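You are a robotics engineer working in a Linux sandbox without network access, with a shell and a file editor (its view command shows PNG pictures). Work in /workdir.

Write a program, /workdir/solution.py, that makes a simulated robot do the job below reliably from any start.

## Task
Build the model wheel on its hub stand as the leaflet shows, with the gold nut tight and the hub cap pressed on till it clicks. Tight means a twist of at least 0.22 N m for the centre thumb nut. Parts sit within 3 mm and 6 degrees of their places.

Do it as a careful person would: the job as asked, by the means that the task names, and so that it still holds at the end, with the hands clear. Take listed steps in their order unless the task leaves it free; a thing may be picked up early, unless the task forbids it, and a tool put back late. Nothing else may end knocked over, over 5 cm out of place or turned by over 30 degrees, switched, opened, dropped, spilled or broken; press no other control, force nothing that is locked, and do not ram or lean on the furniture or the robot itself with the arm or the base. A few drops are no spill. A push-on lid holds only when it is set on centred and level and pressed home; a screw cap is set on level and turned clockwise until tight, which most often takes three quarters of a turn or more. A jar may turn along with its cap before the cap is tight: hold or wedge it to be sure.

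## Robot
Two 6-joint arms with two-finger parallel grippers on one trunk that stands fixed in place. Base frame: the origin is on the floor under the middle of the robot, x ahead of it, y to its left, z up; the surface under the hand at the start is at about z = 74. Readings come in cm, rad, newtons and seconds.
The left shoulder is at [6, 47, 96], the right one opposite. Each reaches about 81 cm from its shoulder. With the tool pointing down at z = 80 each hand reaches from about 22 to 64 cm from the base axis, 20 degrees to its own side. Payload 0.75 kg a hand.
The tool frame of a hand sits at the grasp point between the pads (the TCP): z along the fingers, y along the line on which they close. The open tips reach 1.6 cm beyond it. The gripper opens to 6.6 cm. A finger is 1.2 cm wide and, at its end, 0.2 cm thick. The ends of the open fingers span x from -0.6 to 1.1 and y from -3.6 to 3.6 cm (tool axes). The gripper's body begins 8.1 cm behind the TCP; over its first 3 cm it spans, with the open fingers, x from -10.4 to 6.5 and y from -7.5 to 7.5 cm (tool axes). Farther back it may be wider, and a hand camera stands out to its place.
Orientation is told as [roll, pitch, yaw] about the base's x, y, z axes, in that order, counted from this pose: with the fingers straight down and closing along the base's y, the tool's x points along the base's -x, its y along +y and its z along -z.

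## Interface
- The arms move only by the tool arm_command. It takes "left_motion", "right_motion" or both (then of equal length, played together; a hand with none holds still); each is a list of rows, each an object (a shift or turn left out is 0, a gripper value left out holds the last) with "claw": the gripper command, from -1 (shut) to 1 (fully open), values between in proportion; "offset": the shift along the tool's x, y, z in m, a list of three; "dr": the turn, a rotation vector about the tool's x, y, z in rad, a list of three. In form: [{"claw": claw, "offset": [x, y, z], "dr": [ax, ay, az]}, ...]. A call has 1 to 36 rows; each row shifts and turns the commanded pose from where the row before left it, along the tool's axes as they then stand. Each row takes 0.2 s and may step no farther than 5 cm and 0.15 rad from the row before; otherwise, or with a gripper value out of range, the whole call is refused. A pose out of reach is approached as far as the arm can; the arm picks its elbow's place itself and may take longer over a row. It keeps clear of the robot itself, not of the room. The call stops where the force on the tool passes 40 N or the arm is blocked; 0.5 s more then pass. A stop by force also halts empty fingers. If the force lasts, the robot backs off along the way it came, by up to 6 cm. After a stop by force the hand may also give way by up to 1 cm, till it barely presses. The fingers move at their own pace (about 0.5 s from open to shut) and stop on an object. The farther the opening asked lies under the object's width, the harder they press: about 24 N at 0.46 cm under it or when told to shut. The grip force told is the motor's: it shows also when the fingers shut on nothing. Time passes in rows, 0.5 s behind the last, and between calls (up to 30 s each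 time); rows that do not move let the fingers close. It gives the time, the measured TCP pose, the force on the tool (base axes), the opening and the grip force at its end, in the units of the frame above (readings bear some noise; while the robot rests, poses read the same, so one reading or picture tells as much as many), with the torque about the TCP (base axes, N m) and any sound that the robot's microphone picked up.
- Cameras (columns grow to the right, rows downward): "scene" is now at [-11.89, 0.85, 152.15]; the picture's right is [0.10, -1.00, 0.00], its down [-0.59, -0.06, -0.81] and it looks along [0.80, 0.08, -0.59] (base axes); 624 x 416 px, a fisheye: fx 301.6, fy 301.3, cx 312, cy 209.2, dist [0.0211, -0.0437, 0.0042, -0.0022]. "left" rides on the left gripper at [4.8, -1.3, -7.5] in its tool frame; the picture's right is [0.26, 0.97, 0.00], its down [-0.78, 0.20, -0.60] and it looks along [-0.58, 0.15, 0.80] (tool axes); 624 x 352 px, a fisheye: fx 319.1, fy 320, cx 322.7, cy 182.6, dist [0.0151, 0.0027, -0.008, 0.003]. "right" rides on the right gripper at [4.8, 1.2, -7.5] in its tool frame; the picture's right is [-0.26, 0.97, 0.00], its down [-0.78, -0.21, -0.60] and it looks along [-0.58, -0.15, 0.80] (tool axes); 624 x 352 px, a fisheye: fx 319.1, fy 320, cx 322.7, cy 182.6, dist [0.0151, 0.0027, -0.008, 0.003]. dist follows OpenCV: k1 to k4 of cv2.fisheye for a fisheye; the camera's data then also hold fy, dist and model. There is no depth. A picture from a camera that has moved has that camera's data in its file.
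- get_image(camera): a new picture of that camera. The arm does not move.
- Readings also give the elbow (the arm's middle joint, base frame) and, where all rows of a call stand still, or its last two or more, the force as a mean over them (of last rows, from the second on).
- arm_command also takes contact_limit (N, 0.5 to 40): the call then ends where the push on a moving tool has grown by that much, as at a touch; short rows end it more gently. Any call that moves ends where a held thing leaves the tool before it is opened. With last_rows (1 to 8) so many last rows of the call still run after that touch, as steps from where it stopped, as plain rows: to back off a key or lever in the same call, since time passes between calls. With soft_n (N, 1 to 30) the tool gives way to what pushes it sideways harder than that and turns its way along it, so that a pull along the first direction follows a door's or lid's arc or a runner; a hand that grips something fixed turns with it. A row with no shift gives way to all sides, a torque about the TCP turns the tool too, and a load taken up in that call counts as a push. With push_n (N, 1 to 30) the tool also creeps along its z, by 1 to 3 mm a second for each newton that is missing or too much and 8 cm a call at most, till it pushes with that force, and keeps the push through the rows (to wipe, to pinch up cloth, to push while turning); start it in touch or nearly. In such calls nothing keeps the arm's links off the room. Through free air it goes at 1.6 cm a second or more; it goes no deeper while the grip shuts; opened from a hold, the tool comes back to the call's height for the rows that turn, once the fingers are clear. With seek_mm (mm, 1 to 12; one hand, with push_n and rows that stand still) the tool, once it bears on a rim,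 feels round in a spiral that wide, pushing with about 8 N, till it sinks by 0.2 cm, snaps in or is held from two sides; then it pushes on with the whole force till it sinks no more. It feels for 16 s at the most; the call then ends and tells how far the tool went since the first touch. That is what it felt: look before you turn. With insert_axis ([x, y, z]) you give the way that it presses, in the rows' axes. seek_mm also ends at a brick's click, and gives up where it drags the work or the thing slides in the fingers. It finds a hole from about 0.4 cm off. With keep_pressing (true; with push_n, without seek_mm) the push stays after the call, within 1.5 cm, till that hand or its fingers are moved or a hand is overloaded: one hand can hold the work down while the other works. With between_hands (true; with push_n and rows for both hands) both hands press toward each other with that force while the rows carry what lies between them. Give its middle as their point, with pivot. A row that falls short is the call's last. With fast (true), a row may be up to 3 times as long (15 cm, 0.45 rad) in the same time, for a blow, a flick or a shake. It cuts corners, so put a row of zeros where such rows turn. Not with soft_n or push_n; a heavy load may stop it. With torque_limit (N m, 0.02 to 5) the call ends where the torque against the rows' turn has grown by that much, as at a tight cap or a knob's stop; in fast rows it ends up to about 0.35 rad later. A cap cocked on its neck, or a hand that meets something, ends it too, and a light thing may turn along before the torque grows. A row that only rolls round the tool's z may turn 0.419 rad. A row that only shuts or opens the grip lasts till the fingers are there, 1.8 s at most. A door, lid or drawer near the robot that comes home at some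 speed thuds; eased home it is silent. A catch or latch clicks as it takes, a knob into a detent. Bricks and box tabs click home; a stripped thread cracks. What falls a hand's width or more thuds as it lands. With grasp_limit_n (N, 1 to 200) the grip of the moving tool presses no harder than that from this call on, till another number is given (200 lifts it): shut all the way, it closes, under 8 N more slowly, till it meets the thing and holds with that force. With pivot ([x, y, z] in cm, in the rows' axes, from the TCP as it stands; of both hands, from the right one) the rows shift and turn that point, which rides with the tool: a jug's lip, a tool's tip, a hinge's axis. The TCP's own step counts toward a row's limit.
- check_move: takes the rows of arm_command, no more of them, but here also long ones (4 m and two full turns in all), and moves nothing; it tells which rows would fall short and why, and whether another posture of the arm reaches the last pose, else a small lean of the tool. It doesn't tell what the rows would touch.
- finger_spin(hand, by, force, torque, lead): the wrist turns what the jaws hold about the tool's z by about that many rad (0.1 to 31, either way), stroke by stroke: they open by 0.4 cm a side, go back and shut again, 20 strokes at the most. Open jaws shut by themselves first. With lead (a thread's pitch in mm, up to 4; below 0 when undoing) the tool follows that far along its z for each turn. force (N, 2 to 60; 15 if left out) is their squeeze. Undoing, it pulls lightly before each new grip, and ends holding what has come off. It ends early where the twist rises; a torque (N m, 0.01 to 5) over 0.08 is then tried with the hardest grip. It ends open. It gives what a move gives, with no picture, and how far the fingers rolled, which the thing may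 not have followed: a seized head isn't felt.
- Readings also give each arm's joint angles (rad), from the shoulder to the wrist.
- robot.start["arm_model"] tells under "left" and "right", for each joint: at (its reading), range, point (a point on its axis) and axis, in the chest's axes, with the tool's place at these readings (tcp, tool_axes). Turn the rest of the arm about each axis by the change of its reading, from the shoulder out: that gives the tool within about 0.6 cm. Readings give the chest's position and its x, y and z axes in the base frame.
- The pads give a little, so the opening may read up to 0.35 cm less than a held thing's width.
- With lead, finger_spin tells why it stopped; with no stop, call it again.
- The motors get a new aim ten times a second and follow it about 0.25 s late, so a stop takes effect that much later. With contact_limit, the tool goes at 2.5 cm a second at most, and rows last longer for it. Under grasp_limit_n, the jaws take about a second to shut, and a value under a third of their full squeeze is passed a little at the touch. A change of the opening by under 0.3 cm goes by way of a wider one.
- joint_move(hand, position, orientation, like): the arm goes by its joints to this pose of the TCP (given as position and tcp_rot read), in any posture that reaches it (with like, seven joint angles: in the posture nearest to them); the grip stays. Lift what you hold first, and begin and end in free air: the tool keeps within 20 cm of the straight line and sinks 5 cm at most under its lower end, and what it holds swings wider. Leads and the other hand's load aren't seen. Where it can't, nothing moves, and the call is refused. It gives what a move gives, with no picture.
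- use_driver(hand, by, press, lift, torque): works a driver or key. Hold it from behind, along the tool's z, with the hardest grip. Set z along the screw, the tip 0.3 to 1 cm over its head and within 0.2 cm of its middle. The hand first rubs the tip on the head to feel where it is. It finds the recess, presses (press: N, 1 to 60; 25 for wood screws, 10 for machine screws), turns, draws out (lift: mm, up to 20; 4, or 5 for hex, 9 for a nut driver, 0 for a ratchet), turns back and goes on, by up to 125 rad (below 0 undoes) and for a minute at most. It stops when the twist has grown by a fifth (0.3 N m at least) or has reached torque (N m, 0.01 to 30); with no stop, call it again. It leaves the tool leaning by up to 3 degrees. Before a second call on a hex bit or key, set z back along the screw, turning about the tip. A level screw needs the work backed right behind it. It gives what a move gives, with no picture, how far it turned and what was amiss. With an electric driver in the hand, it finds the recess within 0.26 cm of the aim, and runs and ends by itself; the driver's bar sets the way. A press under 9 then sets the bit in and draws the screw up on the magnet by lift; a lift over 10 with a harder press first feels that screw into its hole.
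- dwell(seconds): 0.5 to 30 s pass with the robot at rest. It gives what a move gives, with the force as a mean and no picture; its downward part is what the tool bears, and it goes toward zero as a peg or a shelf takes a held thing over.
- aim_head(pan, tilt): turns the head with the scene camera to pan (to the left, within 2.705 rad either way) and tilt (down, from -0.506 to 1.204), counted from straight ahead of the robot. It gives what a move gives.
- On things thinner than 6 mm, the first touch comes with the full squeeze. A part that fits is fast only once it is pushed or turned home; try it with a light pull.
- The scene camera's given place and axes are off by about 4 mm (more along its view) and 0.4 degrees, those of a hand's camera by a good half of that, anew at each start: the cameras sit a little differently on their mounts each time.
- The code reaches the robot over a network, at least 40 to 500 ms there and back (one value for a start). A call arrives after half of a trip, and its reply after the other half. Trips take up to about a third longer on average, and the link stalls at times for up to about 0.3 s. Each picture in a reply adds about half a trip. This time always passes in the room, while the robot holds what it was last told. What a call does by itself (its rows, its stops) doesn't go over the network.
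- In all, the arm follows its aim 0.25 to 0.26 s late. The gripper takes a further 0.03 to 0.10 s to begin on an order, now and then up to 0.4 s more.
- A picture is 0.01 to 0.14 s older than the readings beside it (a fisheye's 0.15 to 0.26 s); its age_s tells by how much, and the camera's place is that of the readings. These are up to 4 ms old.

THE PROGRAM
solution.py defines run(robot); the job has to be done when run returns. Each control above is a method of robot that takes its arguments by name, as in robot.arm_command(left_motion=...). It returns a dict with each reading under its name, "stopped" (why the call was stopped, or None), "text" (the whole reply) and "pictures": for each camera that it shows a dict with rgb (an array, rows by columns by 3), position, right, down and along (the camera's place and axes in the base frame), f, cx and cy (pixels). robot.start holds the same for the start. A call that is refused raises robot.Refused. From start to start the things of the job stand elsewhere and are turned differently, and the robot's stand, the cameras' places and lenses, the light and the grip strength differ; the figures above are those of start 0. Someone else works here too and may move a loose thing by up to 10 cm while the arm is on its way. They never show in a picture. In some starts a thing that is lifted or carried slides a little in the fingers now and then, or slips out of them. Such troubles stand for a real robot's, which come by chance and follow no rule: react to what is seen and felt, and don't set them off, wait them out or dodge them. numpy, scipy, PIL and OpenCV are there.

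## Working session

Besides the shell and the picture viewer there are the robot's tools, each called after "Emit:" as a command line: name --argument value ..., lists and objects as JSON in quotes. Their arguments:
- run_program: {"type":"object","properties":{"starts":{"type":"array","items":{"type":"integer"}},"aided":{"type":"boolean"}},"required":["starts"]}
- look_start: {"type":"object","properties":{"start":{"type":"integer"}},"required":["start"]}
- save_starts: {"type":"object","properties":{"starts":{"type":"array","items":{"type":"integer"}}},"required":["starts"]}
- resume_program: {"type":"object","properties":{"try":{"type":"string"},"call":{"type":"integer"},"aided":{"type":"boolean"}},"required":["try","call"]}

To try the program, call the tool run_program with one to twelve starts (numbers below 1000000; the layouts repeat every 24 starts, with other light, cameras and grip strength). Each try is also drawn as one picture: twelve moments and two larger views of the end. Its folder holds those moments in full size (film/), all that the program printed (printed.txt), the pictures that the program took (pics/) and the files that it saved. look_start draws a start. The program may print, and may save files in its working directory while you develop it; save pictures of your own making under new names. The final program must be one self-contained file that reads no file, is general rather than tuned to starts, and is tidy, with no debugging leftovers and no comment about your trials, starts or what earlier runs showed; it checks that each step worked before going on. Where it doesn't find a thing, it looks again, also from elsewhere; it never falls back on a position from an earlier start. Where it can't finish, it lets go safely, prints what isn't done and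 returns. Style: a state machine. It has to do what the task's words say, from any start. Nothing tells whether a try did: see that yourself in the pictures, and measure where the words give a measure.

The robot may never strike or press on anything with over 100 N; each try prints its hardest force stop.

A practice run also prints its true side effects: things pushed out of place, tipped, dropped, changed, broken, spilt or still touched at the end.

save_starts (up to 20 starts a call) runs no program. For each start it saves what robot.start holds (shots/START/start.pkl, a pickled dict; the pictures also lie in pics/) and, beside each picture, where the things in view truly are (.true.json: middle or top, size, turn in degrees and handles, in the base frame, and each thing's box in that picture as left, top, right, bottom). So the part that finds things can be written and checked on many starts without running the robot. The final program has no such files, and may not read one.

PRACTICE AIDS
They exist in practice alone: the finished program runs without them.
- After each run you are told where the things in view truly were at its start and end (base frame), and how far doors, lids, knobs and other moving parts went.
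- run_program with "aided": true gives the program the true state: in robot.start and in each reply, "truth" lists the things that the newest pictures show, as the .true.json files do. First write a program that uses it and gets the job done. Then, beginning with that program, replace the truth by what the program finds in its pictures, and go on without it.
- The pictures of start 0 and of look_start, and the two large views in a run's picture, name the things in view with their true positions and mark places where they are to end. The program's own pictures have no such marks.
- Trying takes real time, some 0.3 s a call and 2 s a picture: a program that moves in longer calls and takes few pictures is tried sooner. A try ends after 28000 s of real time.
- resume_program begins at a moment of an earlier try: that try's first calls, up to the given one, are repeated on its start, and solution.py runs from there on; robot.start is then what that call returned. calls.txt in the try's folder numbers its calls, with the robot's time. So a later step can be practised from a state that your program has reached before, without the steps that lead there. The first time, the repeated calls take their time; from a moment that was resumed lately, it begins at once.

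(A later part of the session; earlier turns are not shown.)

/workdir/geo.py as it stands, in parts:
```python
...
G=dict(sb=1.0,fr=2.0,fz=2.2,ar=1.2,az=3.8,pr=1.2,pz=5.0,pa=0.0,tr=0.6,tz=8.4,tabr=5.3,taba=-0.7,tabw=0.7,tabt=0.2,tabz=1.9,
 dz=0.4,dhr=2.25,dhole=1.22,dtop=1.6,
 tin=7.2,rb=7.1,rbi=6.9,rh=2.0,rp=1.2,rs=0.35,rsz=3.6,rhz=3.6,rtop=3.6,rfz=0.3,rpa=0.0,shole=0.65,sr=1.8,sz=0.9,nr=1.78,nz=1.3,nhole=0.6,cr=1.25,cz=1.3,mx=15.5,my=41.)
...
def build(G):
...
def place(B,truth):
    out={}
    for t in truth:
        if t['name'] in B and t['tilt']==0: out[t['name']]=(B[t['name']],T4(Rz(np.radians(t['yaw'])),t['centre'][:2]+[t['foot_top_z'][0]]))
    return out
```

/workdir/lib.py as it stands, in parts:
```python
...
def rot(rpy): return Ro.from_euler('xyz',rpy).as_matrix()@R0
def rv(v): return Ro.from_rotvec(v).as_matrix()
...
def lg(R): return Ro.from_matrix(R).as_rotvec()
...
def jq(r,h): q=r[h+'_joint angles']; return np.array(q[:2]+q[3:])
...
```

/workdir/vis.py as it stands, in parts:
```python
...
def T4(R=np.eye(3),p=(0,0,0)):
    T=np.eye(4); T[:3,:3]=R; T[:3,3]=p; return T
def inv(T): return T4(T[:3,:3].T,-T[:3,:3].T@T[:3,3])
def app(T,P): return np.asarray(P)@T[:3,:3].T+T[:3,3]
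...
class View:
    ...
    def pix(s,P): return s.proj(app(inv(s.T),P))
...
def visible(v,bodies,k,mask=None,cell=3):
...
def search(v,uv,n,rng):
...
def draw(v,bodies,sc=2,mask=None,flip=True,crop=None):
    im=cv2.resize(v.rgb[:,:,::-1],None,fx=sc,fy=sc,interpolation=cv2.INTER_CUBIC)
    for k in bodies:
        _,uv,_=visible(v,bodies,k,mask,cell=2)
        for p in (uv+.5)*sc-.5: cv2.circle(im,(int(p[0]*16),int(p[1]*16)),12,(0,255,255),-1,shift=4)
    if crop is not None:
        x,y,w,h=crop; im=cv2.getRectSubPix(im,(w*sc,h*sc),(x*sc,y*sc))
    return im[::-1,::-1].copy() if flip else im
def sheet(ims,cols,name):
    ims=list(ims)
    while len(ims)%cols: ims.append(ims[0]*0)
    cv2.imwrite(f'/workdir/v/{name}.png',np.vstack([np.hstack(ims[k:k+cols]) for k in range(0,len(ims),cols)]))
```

View /workdir/v/a.png

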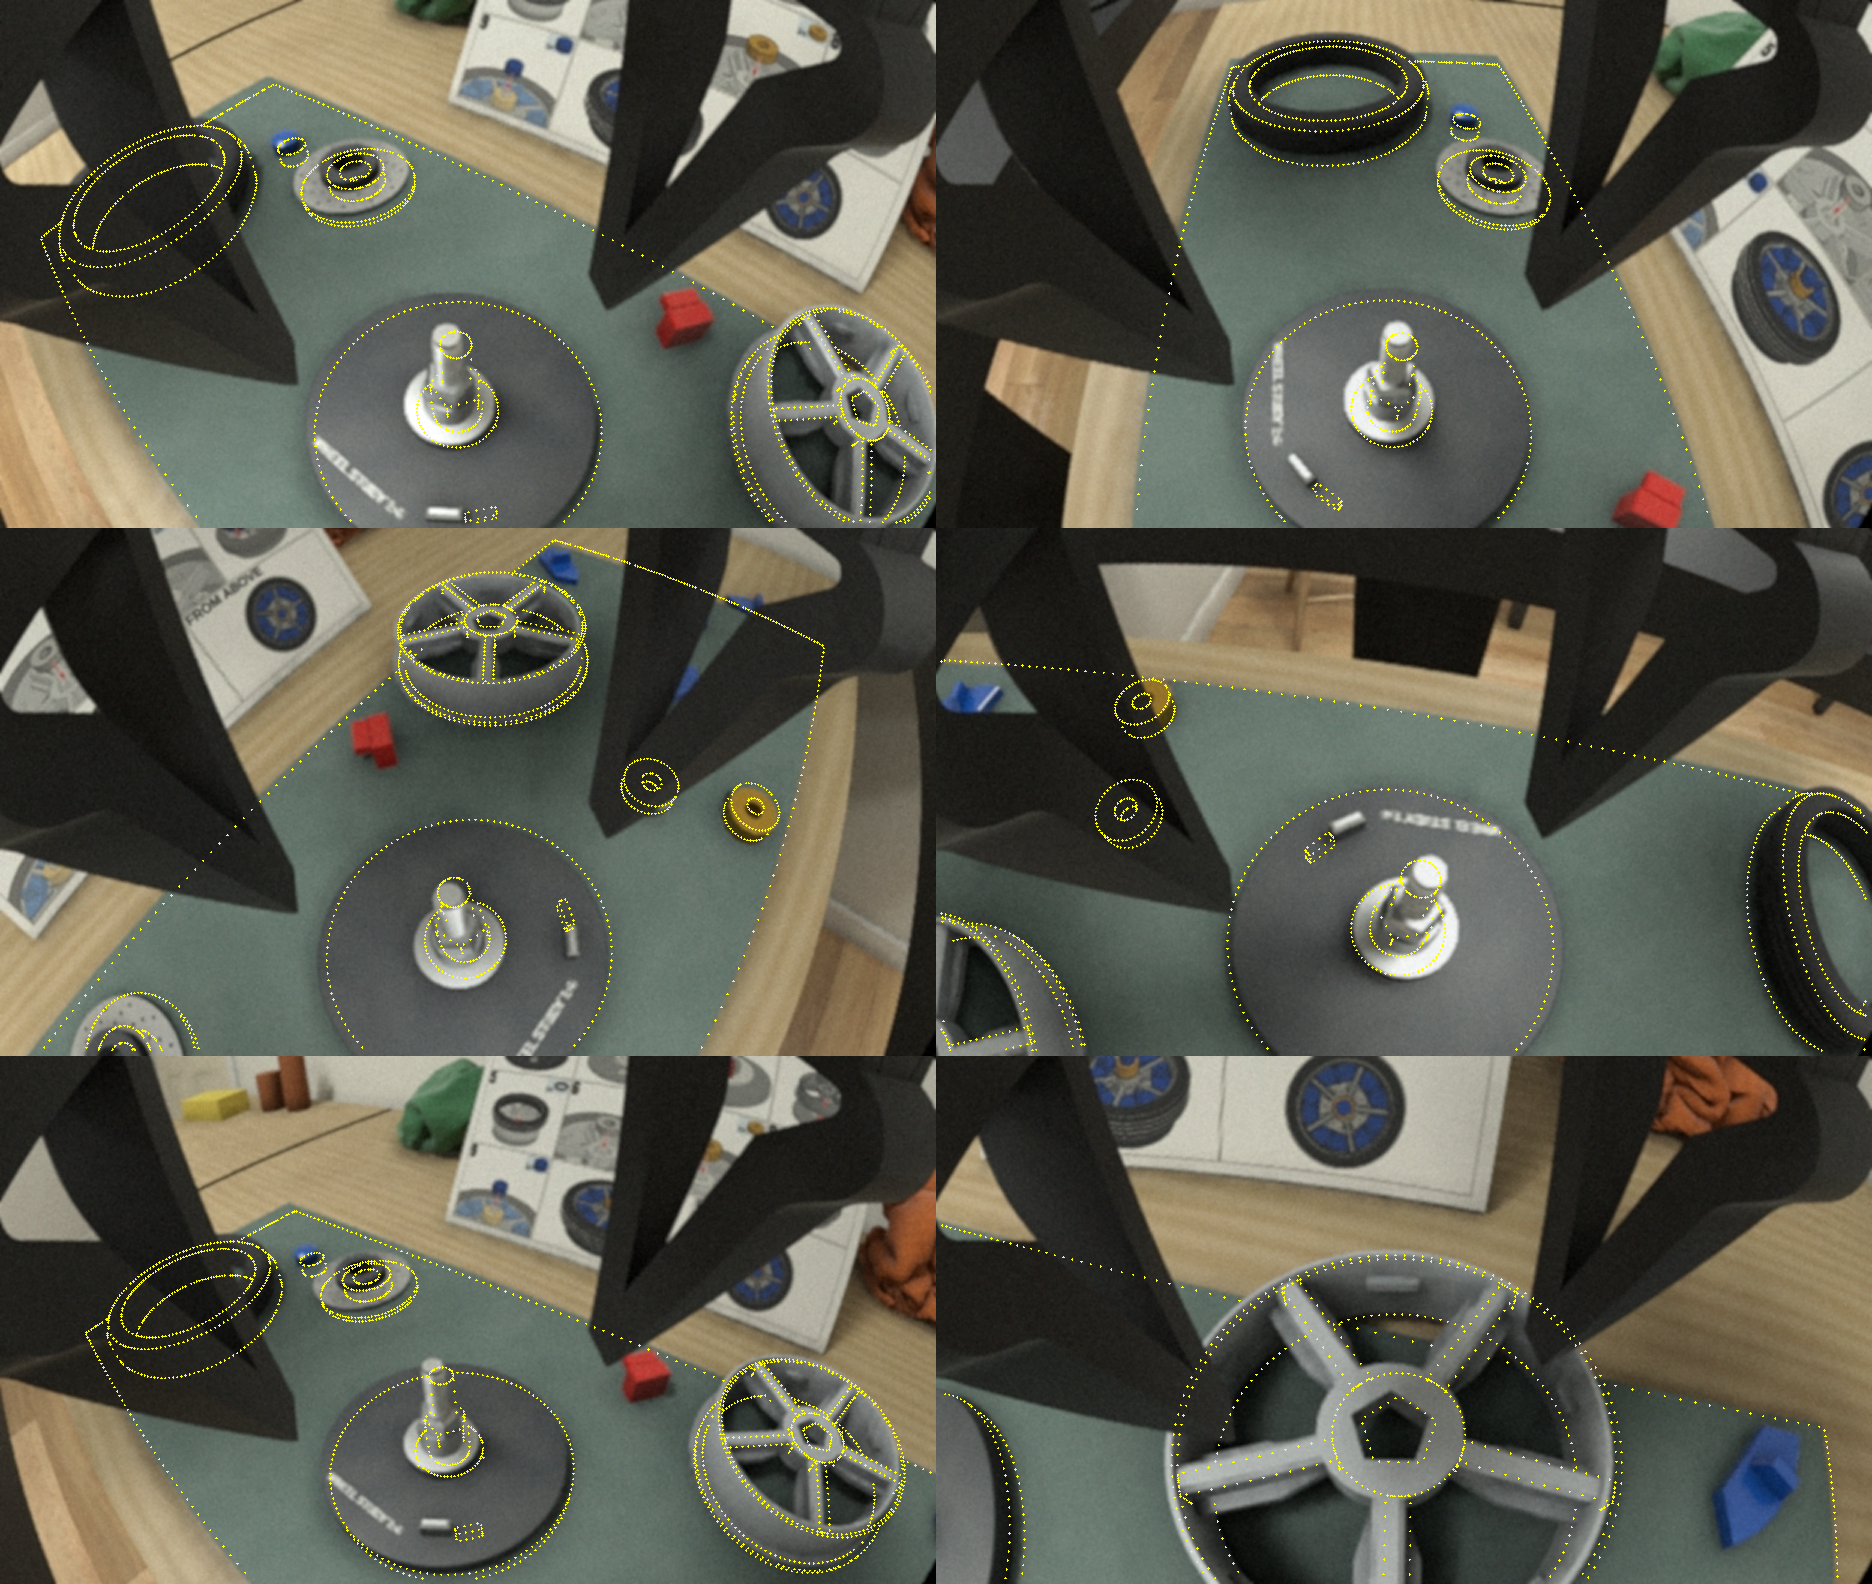

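```bash
cd /workdir; cat > t2.py <<'EOF'
from geo import *
import sys
from lib import *
L6=pickle.load(open('runs/006_start8/log.pkl','rb')); L5=pickle.load(open('runs/005_start8/log.pkl','rb'))
items=[(L6,i,'right') for i in (64,66,68,70,72,74,76,78,80,82,84,86,88,91,93,95,97,99,101,103,105,108,110,112,114,117)]+[(L5,i,'right') for i in (13,15,17,19,22)]+[(L5,i,'left') for i in (52,54,57,62,64,67)]+[(L5,i,'right') for i in (34,36,39,41)]
V=[View(L[i][2]['pictures'][h]) for L,i,h in items]
mask={}
for h in ('left','right'):
    a=np.stack([r['pictures'][h]['rgb'].max(2) for L in (L5,L6[:131]) for n,k,r in L if h in r.get('pictures',{})])
    m=(np.percentile(a,85,axis=0)<75).astype(np.uint8); mask[h]=cv2.dilate(cv2.morphologyEx(m,cv2.MORPH_CLOSE,np.ones((9,9))),np.ones((9,9)))>0
pickle.dump(mask,open('mask.pkl','wb'))
truth=L6[0][2]['truth']; G['taba']=-0.95
Bp={k:T for k,(m,T) in place(build(G),truth).items()}; names=list(Bp)
keys=[k for k in G if k not in('mx','my','tz','rtop')]; G0=dict(G)
def twist(x,c): return T4(rv(x[:3]),c+x[3:]-rv(x[:3])@c)
for it,rng in enumerate([10,8,6,5,4,3,3,2,2,2]):
    Ms=build(G); Md=[build({**G,k:G[k]+0.01}) for k in keys] if it>=2 else []
    nv=len(V); N=6*nv+3*len(names)+len(keys); Hs=np.zeros((N,N)); b=np.zeros(N); tot=[]
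    for a,v in enumerate(V):
        B={k:(Ms[k],Bp[k]) for k in names}
        for bi,k in enumerate(names):
            if k=='wheel rim' and items[a][0] is L5 and items[a][1]>24: continue
            i,uv,n=visible(v,B,k,mask[items[a][2]])
            if len(i)<4: continue
            off,w=search(v,uv,n,rng); w=w/(1+(off/(0.25*rng))**2)
            P=app(Bp[k],Ms[k].P[i]); J=np.zeros((len(i),N)); d=lambda Q:((v.pix(Q)-uv)*n).sum(1)
            for j in range(6): J[:,6*a+j]=d(app(inv(twist(np.eye(6)[j]*1e-4,v.T[:3,3])),P))/1e-4
            for jj,j in enumerate((2,3,4)): J[:,6*nv+3*bi+jj]=d(app(twist(np.eye(6)[j]*1e-4,Bp[k][:3,3]),P))/1e-4
            for j,Mj in enumerate(Md): J[:,6*nv+3*len(names)+j]=d(app(Bp[k],Mj[k].P[i]))/0.01
            nz=np.nonzero(np.abs(J).sum(0)>1e-6)[0]; J=J[:,nz]
            Hs[np.ix_(nz,nz)]+=J.T@(J*w[:,None]); b[nz]+=J.T@(w*off); tot.append(np.abs(off[w>0.1]))
    pr=np.r_[np.tile([1/0.03**2]*3+[1/0.5**2]*3,nv),np.tile([1/0.002**2,1/0.01**2,1/0.01**2],len(names)),np.full(len(keys),1/0.1**2)]
    x=np.linalg.solve(Hs+np.diag(pr),b)
    for a,v in enumerate(V): v.T=twist(x[6*a:6*a+6],v.T[:3,3])@v.T
    for bi,k in enumerate(names):
        if k not in('hub stand','wheel board'): Bp[k]=twist(np.r_[0,0,x[6*nv+3*bi:6*nv+3*bi+3],0],Bp[k][:3,3])@Bp[k]
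    if Md:
        for j,k in enumerate(keys): G[k]+=x[6*nv+3*len(names)+j]
    print(it,np.median(np.concatenate(tot)))
print({k:round(float(x),3) for k,x in G.items()})
print({k:T[:3,3].round(2) for k,T in Bp.items()})
for (L,i,h),v in zip(items,V):
    p,R=np.array(L[i-1][2][h+'_position']),rot(L[i-1][2][h+'_tcp_rot'])
    E=v.T@inv(v.read); print(i,h,jq(L[i-1][2],h),'dp',(app(E,p)-p).round(2),'dr',np.degrees(lg(E[:3,:3])).round(2))
pickle.dump((G,Bp,[(5 if L is L5 else 6,i,h,v.T) for (L,i,h),v in zip(items,V)]),open('fit1.pkl','wb'))
Ms=build(G);B={k:(Ms[k],Bp[k]) for k in names}
ims=[]
for a in (10,27,28,14,17,20):
    v=V[a]; ims.append(draw(v,B,3,mask[items[a][2]],crop=(322,120,210,230)))
sheet(ims,3,'a')
EOF
time python3 t2.py
```

```text
0 2.5580571610480547
1 2.006518218200654
2 1.5193534679710865
3 1.1899090111255646
4 0.9628782011568546
5 0.7606349512934685
6 0.7330427244305611
7 0.5165071347728372
8 0.4974528499878943
9 0.47719121538102627
{'sb': 1.047, 'fr': 2.057, 'fz': 2.249, 'ar': 1.207, 'az': 3.8, 'pr': 1.138, 'pz': 4.97, 'pa': 0.074, 'tr': 0.587, 'tz': 8.4, 'tabr': 5.37, 'taba': -0.967, 'tabw': 0.718, 'tabt': 0.205, 'tabz': 2.074, 'dz': 0.377, 'dhr': 2.369, 'dhole': 1.285, 'dtop': 1.455, 'tin': 7.111, 'rb': 6.911, 'rbi': 6.747, 'rh': 2.215, 'rp': 1.211, 'rs': 0.47, 'rsz': 3.351, 'rhz': 3.525, 'rtop': 3.6, 'rfz': 0.176, 'rpa': -0.003, 'shole': 0.606, 'sr': 1.854, 'sz': 0.904, 'nr': 1.729, 'nz': 1.315, 'nhole': 0.52, 'cr': 1.242, 'cz': 1.141, 'mx': 15.5, 'my': 41.0}
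{'brake disc': array([52.01, 18.96, 75.2 ]), 'wheel rim': array([ 53.53, -19.48,  75.2 ]), 'model tyre': array([38.99, 30.89, 75.2 ]), 'spacer collar': array([ 37.79, -14.16,  75.2 ]), 'centre thumb nut': array([ 31.02, -16.06,  75.2 ]), 'hub cap': array([51.3 , 26.72, 75.2 ]), 'hub stand': array([41.5,  0.5, 75.2]), 'wheel board': array([43.5,  0.5, 74. ])}
64 right [ 0.949  0.689  0.983 -0.005  1.372  0.016] dp [-0.03  0.05 -0.39] dr [-1.14 -0.19 -0.23]
66 right [ 0.911  0.693  0.972 -0.003  1.379 -0.815] dp [ 0.05 -0.02 -0.43] dr [-0.71 -0.01 -0.06]
68 right [ 0.97   0.77   0.833 -0.007  1.447  0.836] dp [ 0.11 -0.   -0.1 ] dr [-0.98  0.61  0.04]
70 right [ 0.885  0.775  0.822  0.     1.447 -1.646] dp [ 0.07  0.06 -0.3 ] dr [-0.8   0.18  0.07]
72 right [ 0.969  0.915  0.552 -0.005  1.578  1.632] dp [ 0.19 -0.02 -0.44] dr [-1.23  0.47 -0.21]
74 right [ 0.902  0.845  0.801  0.     1.372 -2.627] dp [ 0.    0.02 -0.36] dr [-0.75  0.23  0.1 ]
76 right [ 0.946  0.726  0.963 -0.005  1.379  0.021] dp [ 0.02  0.01 -0.35] dr [-1.1  -0.05 -0.22]
78 right [ 0.948  0.578  1.365 -0.01   0.92   0.021] dp [ 0.09  0.11 -0.48] dr [-1.01 -0.12 -0.34]
80 right [ 0.768  0.579  1.36   0.36   0.969 -1.03 ] dp [ 0.09 -0.11 -0.28] dr [-0.68  0.6   0.01]
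82 right [ 1.107  0.62   1.295 -0.37   0.998  1.045] dp [0.07 0.03 0.13] dr [-0.73  0.73 -0.03]
84 right [ 0.942  0.496  1.681 -0.042  0.438  0.049] dp [ 0.21  0.29 -0.28] dr [-0.92  0.53 -0.55]
86 right [ 0.963  0.319  1.539 -0.023  1.005  0.044] dp [-0.14  0.31 -0.32] dr [-1.28 -0.11 -0.62]
88 right [ 0.939  0.848  0.874 -0.007  1.321  0.01 ] dp [ 0.09 -0.05 -0.5 ] dr [-0.68 -0.03 -0.07]
91 right [ 0.545  0.672  1.086 -0.002  1.401  0.021] dp [ 0.2  -0.28 -0.06] dr [0.09 1.2  0.33]
93 right [0.534 0.803 1.031 0.    1.316 0.01 ] dp [ 0.12 -0.26 -0.2 ] dr [0.36 0.88 0.41]
95 right [ 0.525  0.805  1.028  0.003  1.307 -1.297] dp [ 0.1  -0.14 -0.29] dr [0.13 0.45 0.12]
97 right [0.525 0.822 0.995 0.003 1.319 1.299] dp [ 0.08 -0.17 -0.34] dr [-0.63  0.79  0.04]
99 right [0.531 0.548 1.553 0.002 0.759 0.014] dp [ 0.25 -0.21 -0.27] dr [0.17 1.02 0.49]
101 right [ 0.365  0.569  1.515  0.436  0.866 -1.213] dp [ 0.12  0.17 -0.3 ] dr [-0.27  0.48  0.13]
103 right [ 0.696  0.592  1.475 -0.422  0.887  1.21 ] dp [ 0.22 -0.28 -0.26] dr [-0.77  0.    0.18]
105 right [ 5.200e-01  7.070e-01  1.215e+00  2.000e-03  1.119e+00 -2.608e+00] dp [ 0.08 -0.02 -0.33] dr [-0.42  0.72  0.02]
108 right [0.689 0.925 0.909 0.002 1.063 0.   ] dp [ 0.04 -0.1  -0.07] dr [-0.18  0.92  0.26]
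110 right [ 0.691  0.927  0.923 -0.002  1.051 -1.292] dp [ 0.13 -0.02 -0.11] dr [-0.57  0.95 -0.15]
112 right [0.689 0.934 0.894 0.002 1.068 1.292] dp [ 0.09 -0.05 -0.6 ] dr [-1.47 -0.57 -0.44]
114 right [ 0.688  0.932  0.948  0.003  1.031 -2.602] dp [ 0.04  0.02 -0.21] dr [-0.24 -0.14  0.44]
117 right [0.684 0.93  0.92  0.003 1.049 2.592] dp [ 0.02  0.11 -0.26] dr [-0.95  0.48  0.55]
13 right [ 0.956  0.67   0.993 -0.007  1.375  0.023] dp [-0.02  0.07 -0.46] dr [-1.1  -0.25 -0.27]
15 right [ 0.932  0.565  1.548  0.007  0.553 -0.005] dp [ 0.08  0.01 -0.14] dr [-0.58  0.83  0.27]
17 right [ 0.934  0.504  1.885  0.044 -0.099 -0.038] dp [ 0.24 -0.18 -0.16] dr [-0.    1.01  0.88]
19 right [ 0.944  0.503  1.887  0.34  -0.098 -0.309] dp [ 0.23  0.05 -0.2 ] dr [-0.25  0.89  0.11]
22 right [ 0.932  0.466  1.892  0.579 -0.035 -0.545] dp [ 0.14  0.13 -0.19] dr [-0.68  0.87 -0.29]
52 left [ 0.548  0.852  1.073 -0.005  1.208  0.002] dp [ 0.01 -0.07 -0.19] dr [-2.07  0.45  2.02]
54 left [ 0.539  0.585  1.827  0.094  0.152 -0.099] dp [0.26 0.38 0.  ] dr [-1.92  0.09  2.13]
57 left [ 0.422  0.674  1.377  0.     1.066 -0.007] dp [ 0.04 -0.13 -0.16] dr [-1.3   0.12  2.43]
62 left [0.487 0.038 2.039 0.    1.065 0.024] dp [-0.15 -0.27 -0.06] dr [-1.73  0.01  2.47]
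64 left [ 0.489 -0.162  2.676 -0.353  0.061  0.387] dp [0.37 0.53 0.02] dr [-0.97  0.48 -1.11]
67 left [0.92  0.499 1.698 0.    0.34  0.005] dp [ 0.25 -0.16 -0.22] dr [-0.67 -0.63  0.81]
34 right [0.803 0.593 1.6   0.002 0.941 0.003] dp [-0.09 -0.28  0.49] dr [-1.03  2.09  0.61]
36 right [ 8.010e-01  4.420e-01  2.161e+00 -3.000e-03 -4.500e-02  2.000e-03] dp [-0.45 -0.29  0.31] dr [-0.76  1.82 -0.58]
39 right [ 0.897  0.44   1.864 -0.002  0.815  0.01 ] dp [ 0.12 -0.17 -0.28] dr [ 2.33 -0.15 -0.06]
41 right [ 0.888  0.323  2.384 -0.058 -0.155  0.054] dp [-0.07 -0.1   0.33] dr [ 0.52  0.82 -0.52]
real	0m11.536s
user	0m20.322s
sys	0m0.431s
```

View /workdir/v/a.png

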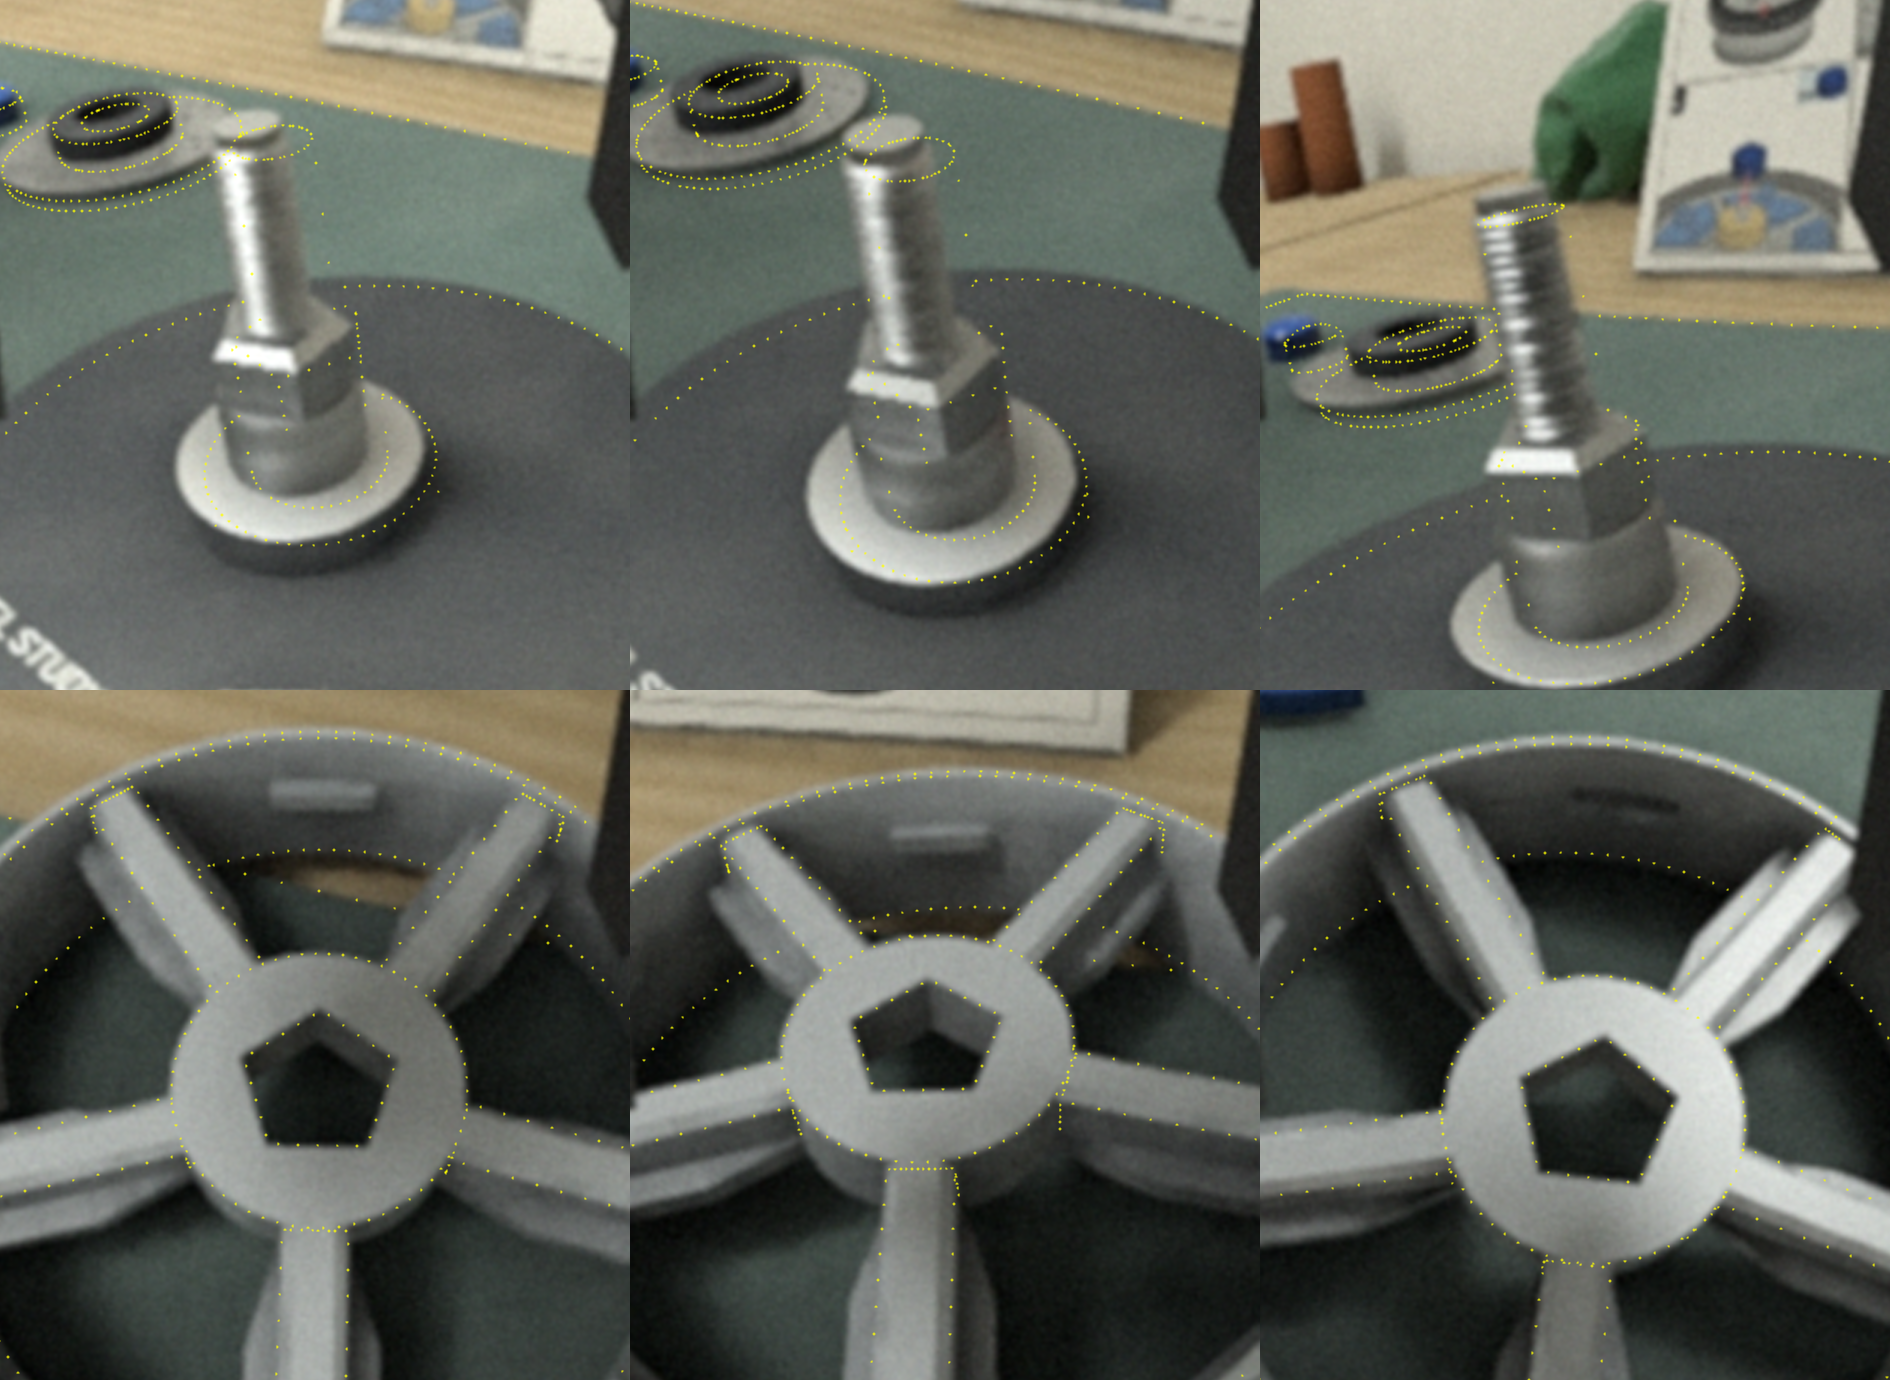

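```bash
cd /workdir; cat > t3.py <<'EOF'
from geo import *
from lib import *
L6=pickle.load(open('runs/006_start8/log.pkl','rb')); L5=pickle.load(open('runs/005_start8/log.pkl','rb'))
ims=[]
for L,i,h in [(L6,84,'right'),(L5,67,'left'),(L6,72,'right'),(L5,52,'left')]:
    v=View(L[i][2]['pictures'][h]); a=cv2.GaussianBlur(v.img,(0,0),0.8)+6; s=a.sum(2)
    g=(a[...,1]-a[...,0])/s; b=(a[...,2]-a[...,1])/s
    ims+=[cv2.cvtColor(np.clip(128+x*1500,0,255).astype(np.uint8),cv2.COLOR_GRAY2BGR)[::-1,::-1] for x in (g,b)]+[v.rgb[::-1,::-1,::-1]]
sheet(ims,3,'a')
EOF
python3 t3.py
```

```text
(no output)
```

View /workdir/v/a.png

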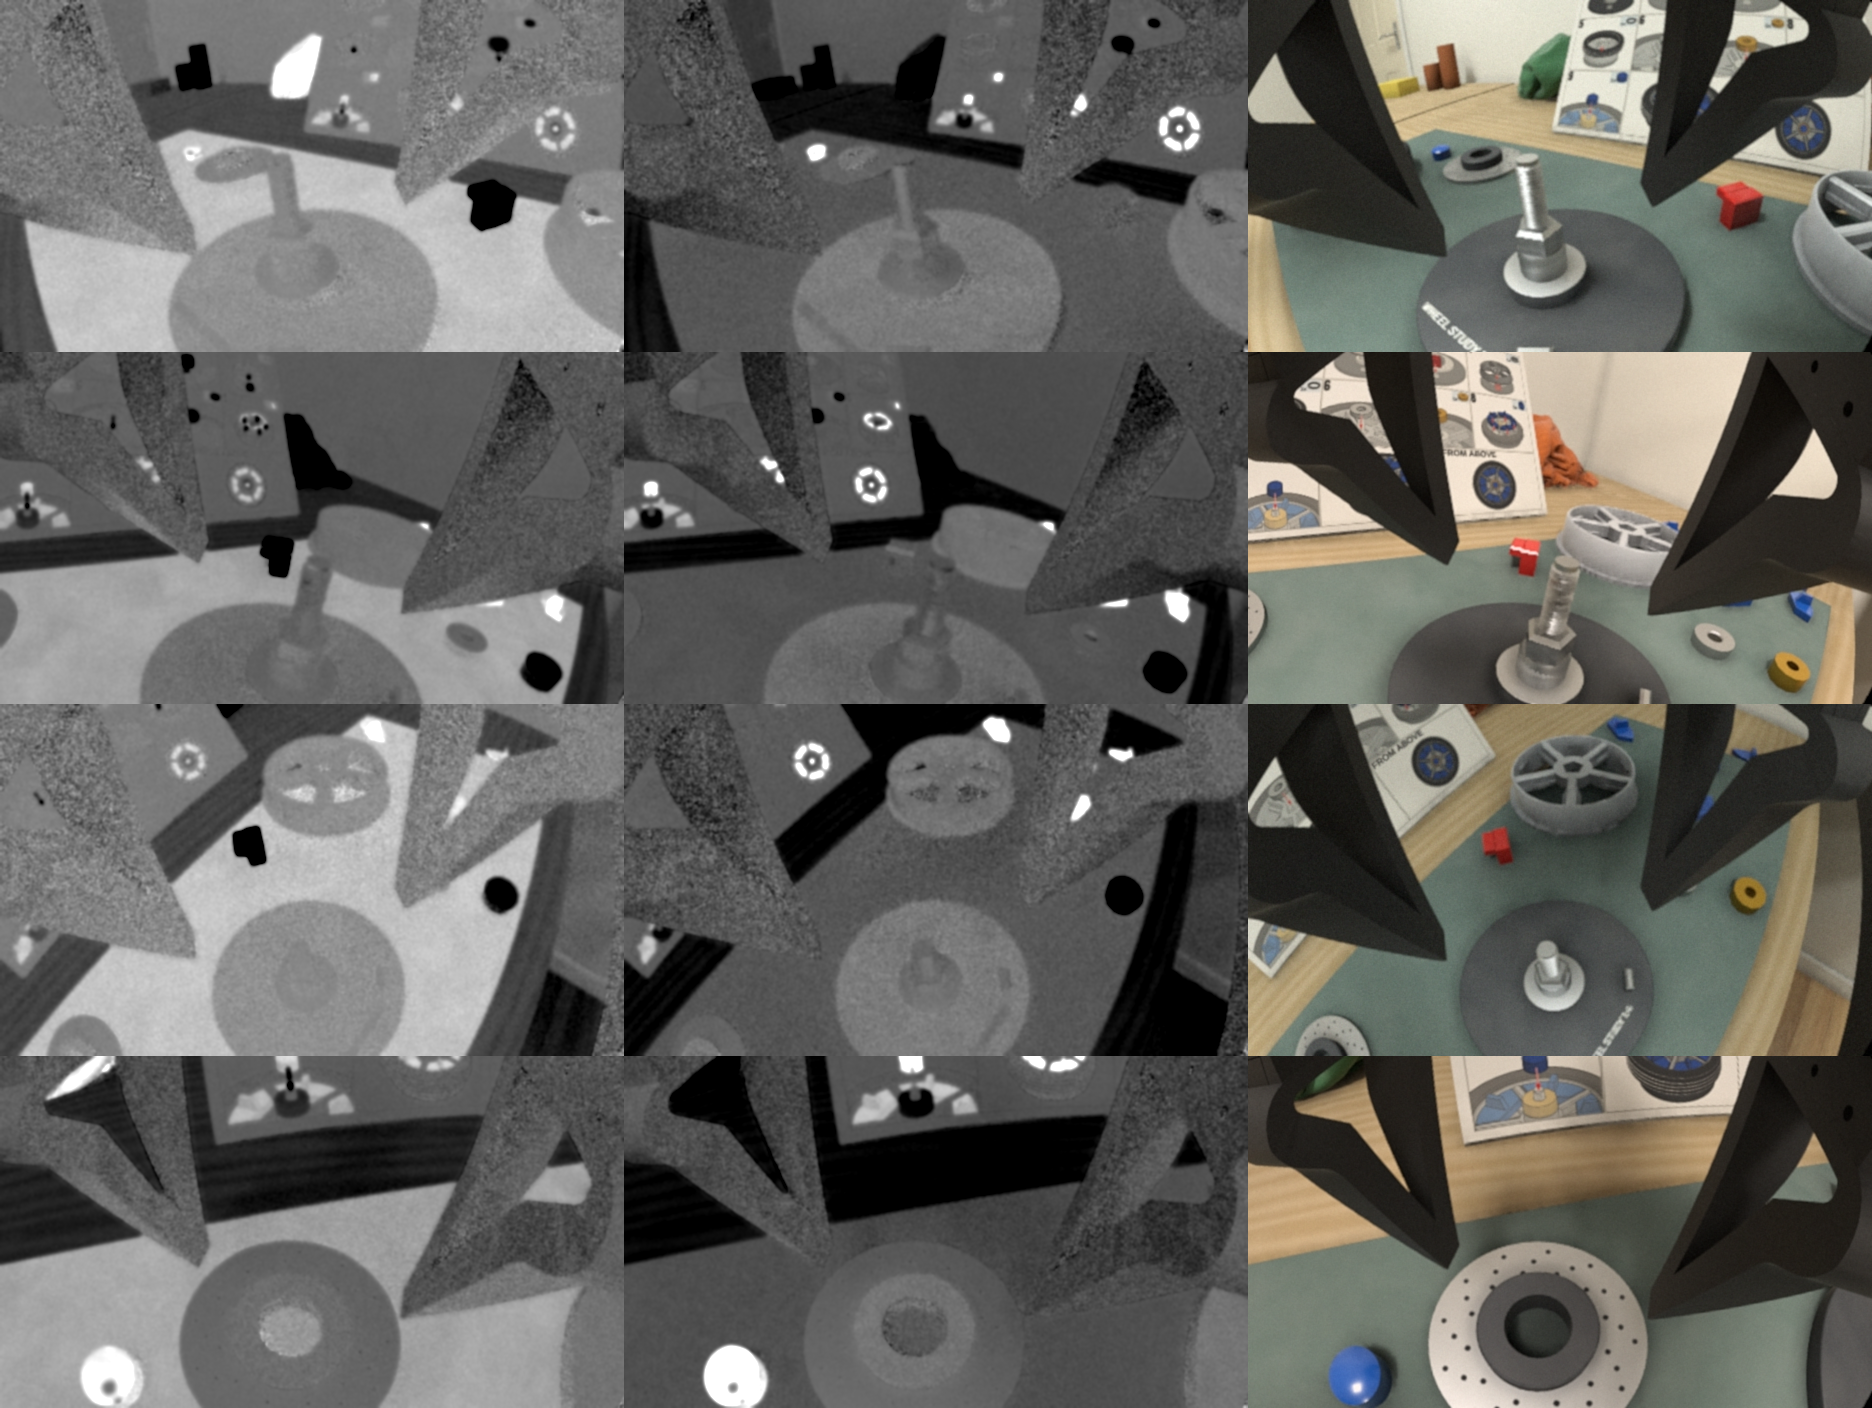

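```bash
cd /workdir; cat >> vis.py <<'EOF'
from scipy.ndimage import gaussian_filter1d, maximum_filter1d
def profiles(v,uv,n,rng,kc=5.):
    s=np.arange(-rng-3,rng+3.01,0.5); t=np.c_[n[:,1],-n[:,0]]; prof=0
    for o in (-1.5,0,1.5):
        X=(uv[:,None]+n[:,None]*s[None,:,None]+o*t[:,None]).astype(np.float32)
        prof=prof+cv2.remap(v.img,X[...,0],X[...,1],cv2.INTER_LINEAR,borderMode=cv2.BORDER_REPLICATE)/3
    g=prof[:,2:]-prof[:,:-2]; m=gaussian_filter1d(prof,5,axis=1,mode='nearest')[:,1:-1]+6; a=np.linalg.norm(m,axis=2)
    gl=(g*m).sum(2)/a; gc2=np.maximum((g*g).sum(2)-gl*gl,0)
    e=np.sqrt(gl*gl+kc*kc*gc2)/(a+60)
    return s[5:-5],e[:,4:-4]
def peaks(s,e,mid,sig):
    pk=np.zeros_like(e); pk[:,1:-1]=np.where((e[:,1:-1]>=e[:,2:])&(e[:,1:-1]>e[:,:-2])&(e[:,1:-1]>0.02),e[:,1:-1],0)
    sc=np.minimum(pk,0.15)*np.exp(-0.5*((s-np.reshape(mid,(-1,1)))/sig)**2); j=np.clip(sc.argmax(1),1,len(s)-2); r=np.arange(len(j))
    a,b,c=e[r,j-1],e[r,j],e[r,j+1]; off=s[j]+0.5*np.clip(0.5*(a-c)/np.minimum(a-2*b+c,-1e-9),-1,1)
    return off,np.where(sc[r,j]>0,np.minimum(b/0.08,1),0)
def search(v,uv,n,rng):
    s,e=profiles(v,uv,n,rng); return peaks(s,e,0,0.6*rng)
def scatter(s,e,J,cov,rs=np.random.RandomState(0)):
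    pk=np.where(e>=maximum_filter1d(e,5,axis=1),np.minimum(e/0.1,1),0)*(e>0.025); r=np.arange(len(e))[:,None]
    Lc=np.linalg.cholesky(cov); JL=J@Lc; d=len(cov); X=rs.randn(2500,d)*1.1; X[0]=0
    for sig in (3,2.2,1.6,1.2,0.9):
        S=np.minimum(gaussian_filter1d(pk,2*sig,axis=1)*2*sig*2.5,1); S=np.c_[np.zeros(len(S)),S-S.mean(1,keepdims=True)*0.7,np.zeros(len(S))]
        k=np.clip(((JL@X.T-s[0])*2+1.5).astype(int),0,len(s)+1); sc=S[r,k].sum(0)-1.0*(X*X).sum(1)
        top=X[np.argsort(-sc)[:40]]; C=np.linalg.cholesky(np.linalg.inv(JL.T@JL/len(J)*d/sig**2+np.eye(d)*2))
        X=np.r_[top,top[rs.randint(40,size=1200)]+rs.randn(1200,d)@C.T]
    return Lc@top[0]
def twist(x,c): return T4(rv(x[:3]),c+x[3:]-rv(x[:3])@c)
def jac(v,P,uv,n,c):
    G=np.stack([((v.pix(P+1e-3*np.eye(3)[j])-uv)*n).sum(1)/1e-3 for j in range(3)],1)
    return np.c_[np.cross(P-c,G),G]
def fitcam(v,B,mask,c,sd,rngs=(24,4,3,2,2)):
    for rng in rngs:
        Js=[];E=[]
        for k in B:
            i,uv,n=visible(v,B,k,mask)
            if len(i)<4: continue
            s,e=profiles(v,uv,n,rng); E.append(e); Js.append(-jac(v,app(B[k][1],B[k][0].P[i]),uv,n,c))
        J=np.concatenate(Js); e=np.concatenate(E)
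        if rng>6: x=scatter(s,e,J,np.diag(np.square(sd)))
        else:
            x=np.zeros(6)
            for _ in range(3):
                off,w=peaks(s,e,J@x,0.6*rng); w=w/(1+((off-J@x)/(0.3*rng))**2)
                x=np.linalg.solve(J.T@(J*w[:,None])+np.diag(1/np.square(sd)),J.T@(w*off))
        v.T=twist(x,c)@v.T
    return w.mean()
EOF
python3 - <<'EOF'
import re
s=open('/workdir/t2.py').read()
s=s.replace("truth=L6[0][2]['truth']; G['taba']=-0.95","truth=L6[0][2]['truth']; G.update(taba=-0.95,sb=0.9,fr=2.2,fz=1.9,ar=1.15,az=3.6,pz=5.0,tr=0.55,rh=2.2,rb=7.0,rbi=6.8,rs=0.45,rsz=3.5,dz=0.4,dhr=2.35,tabr=5.4)")
s=s.replace("for it,rng in enumerate([10,8,6,5,4,3,3,2,2,2]):","""Ms=build(G)
for (L,i,h),v in zip(items,V): fitcam(v,{k:(Ms[k],Bp[k]) for k in names},mask[h],np.array(L[i-1][2][h+'_position']),[0.025]*3+[0.35]*3)
for it,rng in enumerate([5,5,5,5,4,4,4,3,3,3,3,2,2,2]):""").replace("if it>=2 else []","")
s=s.replace("print(i,h,jq(L[i-1][2],h),","print(i,h,jq(L[i-1][2],h).round(2),")
open('/workdir/t2.py','w').write(s)
EOF
time python3 t2.py
```

```text
0 0.6717282235622406
1 0.5339184813201427
2 0.49009175319224596
3 0.46078189462423325
4 0.42477331310510635
5 0.4105194918811321
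6 0.4022846445441246
7 0.3719177842140198
8 0.36295629292726517
9 0.35643239319324493
10 0.35413070023059845
11 0.3213246092200279
12 0.3172467201948166
13 0.3135838657617569
{'sb': 1.105, 'fr': 2.233, 'fz': 2.108, 'ar': 1.235, 'az': 3.6, 'pr': 1.147, 'pz': 5.05, 'pa': -0.031, 'tr': 0.532, 'tz': 8.4, 'tabr': 5.502, 'taba': -0.943, 'tabw': 0.787, 'tabt': 0.244, 'tabz': 2.149, 'dz': 0.524, 'dhr': 2.375, 'dhole': 1.282, 'dtop': 1.541, 'tin': 7.145, 'rb': 6.948, 'rbi': 6.655, 'rh': 2.226, 'rp': 1.218, 'rs': 0.481, 'rsz': 3.256, 'rhz': 3.423, 'rtop': 3.6, 'rfz': 0.333, 'rpa': -0.005, 'shole': 0.646, 'sr': 1.825, 'sz': 0.855, 'nr': 1.751, 'nz': 1.262, 'nhole': 0.588, 'cr': 1.255, 'cz': 1.148, 'mx': 15.5, 'my': 41.0}
{'brake disc': array([52.02, 19.03, 75.2 ]), 'wheel rim': array([ 53.54, -19.58,  75.2 ]), 'model tyre': array([39.  , 31.07, 75.2 ]), 'spacer collar': array([ 37.8 , -14.28,  75.2 ]), 'centre thumb nut': array([ 30.98, -16.17,  75.2 ]), 'hub cap': array([51.34, 26.84, 75.2 ]), 'hub stand': array([41.5,  0.5, 75.2]), 'wheel board': array([43.5,  0.5, 74. ])}
64 right [ 0.95  0.69  0.98 -0.    1.37  0.02] dp [ 0.11 -0.25 -0.33] dr [-0.82  0.22 -0.18]
66 right [ 0.91  0.69  0.97 -0.    1.38 -0.82] dp [ 0.2  -0.3  -0.28] dr [-0.64  0.4  -0.15]
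68 right [ 0.97  0.77  0.83 -0.01  1.45  0.84] dp [ 0.11 -0.22 -0.31] dr [-0.96  0.27 -0.16]
70 right [ 0.88  0.78  0.82  0.    1.45 -1.65] dp [ 0.24 -0.24 -0.34] dr [-0.45  0.63 -0.15]
72 right [ 0.97  0.92  0.55 -0.    1.58  1.63] dp [ 0.14 -0.18 -0.37] dr [-1.01  0.45 -0.18]
74 right [ 0.9   0.84  0.8   0.    1.37 -2.63] dp [ 0.24 -0.19 -0.34] dr [-0.53  0.79 -0.21]
76 right [ 0.95  0.73  0.96 -0.    1.38  0.02] dp [ 0.13 -0.29 -0.32] dr [-0.83  0.27 -0.15]
78 right [ 0.95  0.58  1.36 -0.01  0.92  0.02] dp [ 0.15 -0.24 -0.43] dr [-0.8   0.08 -0.21]
80 right [ 0.77  0.58  1.36  0.36  0.97 -1.03] dp [ 0.11 -0.17 -0.34] dr [-0.41  0.51  0.06]
82 right [ 1.11  0.62  1.3  -0.37  1.    1.04] dp [ 0.24 -0.32 -0.39] dr [-0.94 -0.11 -0.42]
84 right [ 0.94  0.5   1.68 -0.04  0.44  0.05] dp [ 0.21 -0.2  -0.49] dr [-0.77  0.05 -0.22]
86 right [ 0.96  0.32  1.54 -0.02  1.    0.04] dp [ 0.14 -0.26 -0.4 ] dr [-0.77  0.21 -0.24]
88 right [ 0.94  0.85  0.87 -0.01  1.32  0.01] dp [ 0.14 -0.28 -0.35] dr [-0.85  0.25 -0.21]
91 right [ 0.55  0.67  1.09 -0.    1.4   0.02] dp [ 0.2  -0.35 -0.16] dr [-0.25  1.18  0.14]
93 right [0.53 0.8  1.03 0.   1.32 0.01] dp [ 0.08 -0.27 -0.35] dr [-0.68  0.25 -0.27]
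95 right [ 0.52  0.8   1.03  0.    1.31 -1.3 ] dp [ 0.12 -0.21 -0.34] dr [-0.5   0.45 -0.13]
97 right [0.52 0.82 1.   0.   1.32 1.3 ] dp [ 0.05 -0.22 -0.3 ] dr [-0.71  0.61 -0.13]
99 right [0.53 0.55 1.55 0.   0.76 0.01] dp [ 0.22 -0.21 -0.41] dr [-0.64  0.36 -0.31]
101 right [ 0.36  0.57  1.52  0.44  0.87 -1.21] dp [ 0.11 -0.01 -0.34] dr [-0.14  0.51 -0.01]
103 right [ 0.7   0.59  1.48 -0.42  0.89  1.21] dp [ 0.29 -0.37 -0.37] dr [-0.94  0.29 -0.55]
105 right [ 0.52  0.71  1.22  0.    1.12 -2.61] dp [ 0.12 -0.17 -0.34] dr [-0.25  0.76 -0.08]
108 right [0.69 0.92 0.91 0.   1.06 0.  ] dp [ 0.24 -0.23 -0.42] dr [-0.86  0.28 -0.4 ]
110 right [ 0.69  0.93  0.92 -0.    1.05 -1.29] dp [ 0.27 -0.11 -0.5 ] dr [-0.37  0.49 -0.05]
112 right [0.69 0.93 0.89 0.   1.07 1.29] dp [ 0.15 -0.26 -0.44] dr [-0.79  0.44 -0.16]
114 right [ 0.69  0.93  0.95  0.    1.03 -2.6 ] dp [ 0.17 -0.16 -0.43] dr [-0.29  0.59 -0.06]
117 right [0.68 0.93 0.92 0.   1.05 2.59] dp [ 0.15 -0.07 -0.08] dr [0.48 1.38 0.2 ]
13 right [ 0.96  0.67  0.99 -0.01  1.38  0.02] dp [ 0.13 -0.27 -0.36] dr [-0.79  0.2  -0.19]
15 right [ 0.93  0.56  1.55  0.01  0.55 -0.  ] dp [ 0.21 -0.22 -0.52] dr [-0.83  0.11 -0.22]
17 right [ 0.93  0.5   1.88  0.04 -0.1  -0.04] dp [ 0.31 -0.12 -0.49] dr [-0.79  0.13 -0.22]
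19 right [ 0.94  0.5   1.89  0.34 -0.1  -0.31] dp [ 0.3  -0.05 -0.51] dr [-0.82 -0.17  0.37]
22 right [ 0.93  0.47  1.89  0.58 -0.04 -0.55] dp [ 0.21 -0.03 -0.51] dr [-0.44  0.22  0.06]
52 left [ 0.55  0.85  1.07 -0.    1.21  0.  ] dp [-0.01  0.01 -0.06] dr [-2.16  0.03  2.04]
54 left [ 0.54  0.58  1.83  0.09  0.15 -0.1 ] dp [0.26 0.43 0.13] dr [-1.88 -0.03  2.97]
57 left [ 0.42  0.67  1.38  0.    1.07 -0.01] dp [ 0.04  0.02 -0.07] dr [-1.9  -0.03  2.39]
62 left [0.49 0.04 2.04 0.   1.06 0.02] dp [-0.22 -0.02 -0.2 ] dr [-2.17 -0.39  2.33]
64 left [ 0.49 -0.16  2.68 -0.35  0.06  0.39] dp [0.18 0.37 0.12] dr [-1.94  0.91  3.97]
67 left [0.92 0.5  1.7  0.   0.34 0.  ] dp [0.15 0.28 0.14] dr [-2.15  0.69  2.37]
34 right [0.8  0.59 1.6  0.   0.94 0.  ] dp [ 0.06 -0.35 -0.35] dr [-1.02  0.39 -0.33]
36 right [ 0.8   0.44  2.16 -0.   -0.04  0.  ] dp [ 0.35 -0.19 -0.53] dr [-0.37  0.12  1.29]
39 right [ 0.9   0.44  1.86 -0.    0.82  0.01] dp [ 0.1  -0.38 -0.4 ] dr [-0.9   0.22 -0.29]
41 right [ 0.89  0.32  2.38 -0.06 -0.16  0.05] dp [ 0.31 -0.19 -0.52] dr [-0.84  0.03 -0.38]
real	0m22.668s
user	0m41.761s
sys	0m0.414s
```

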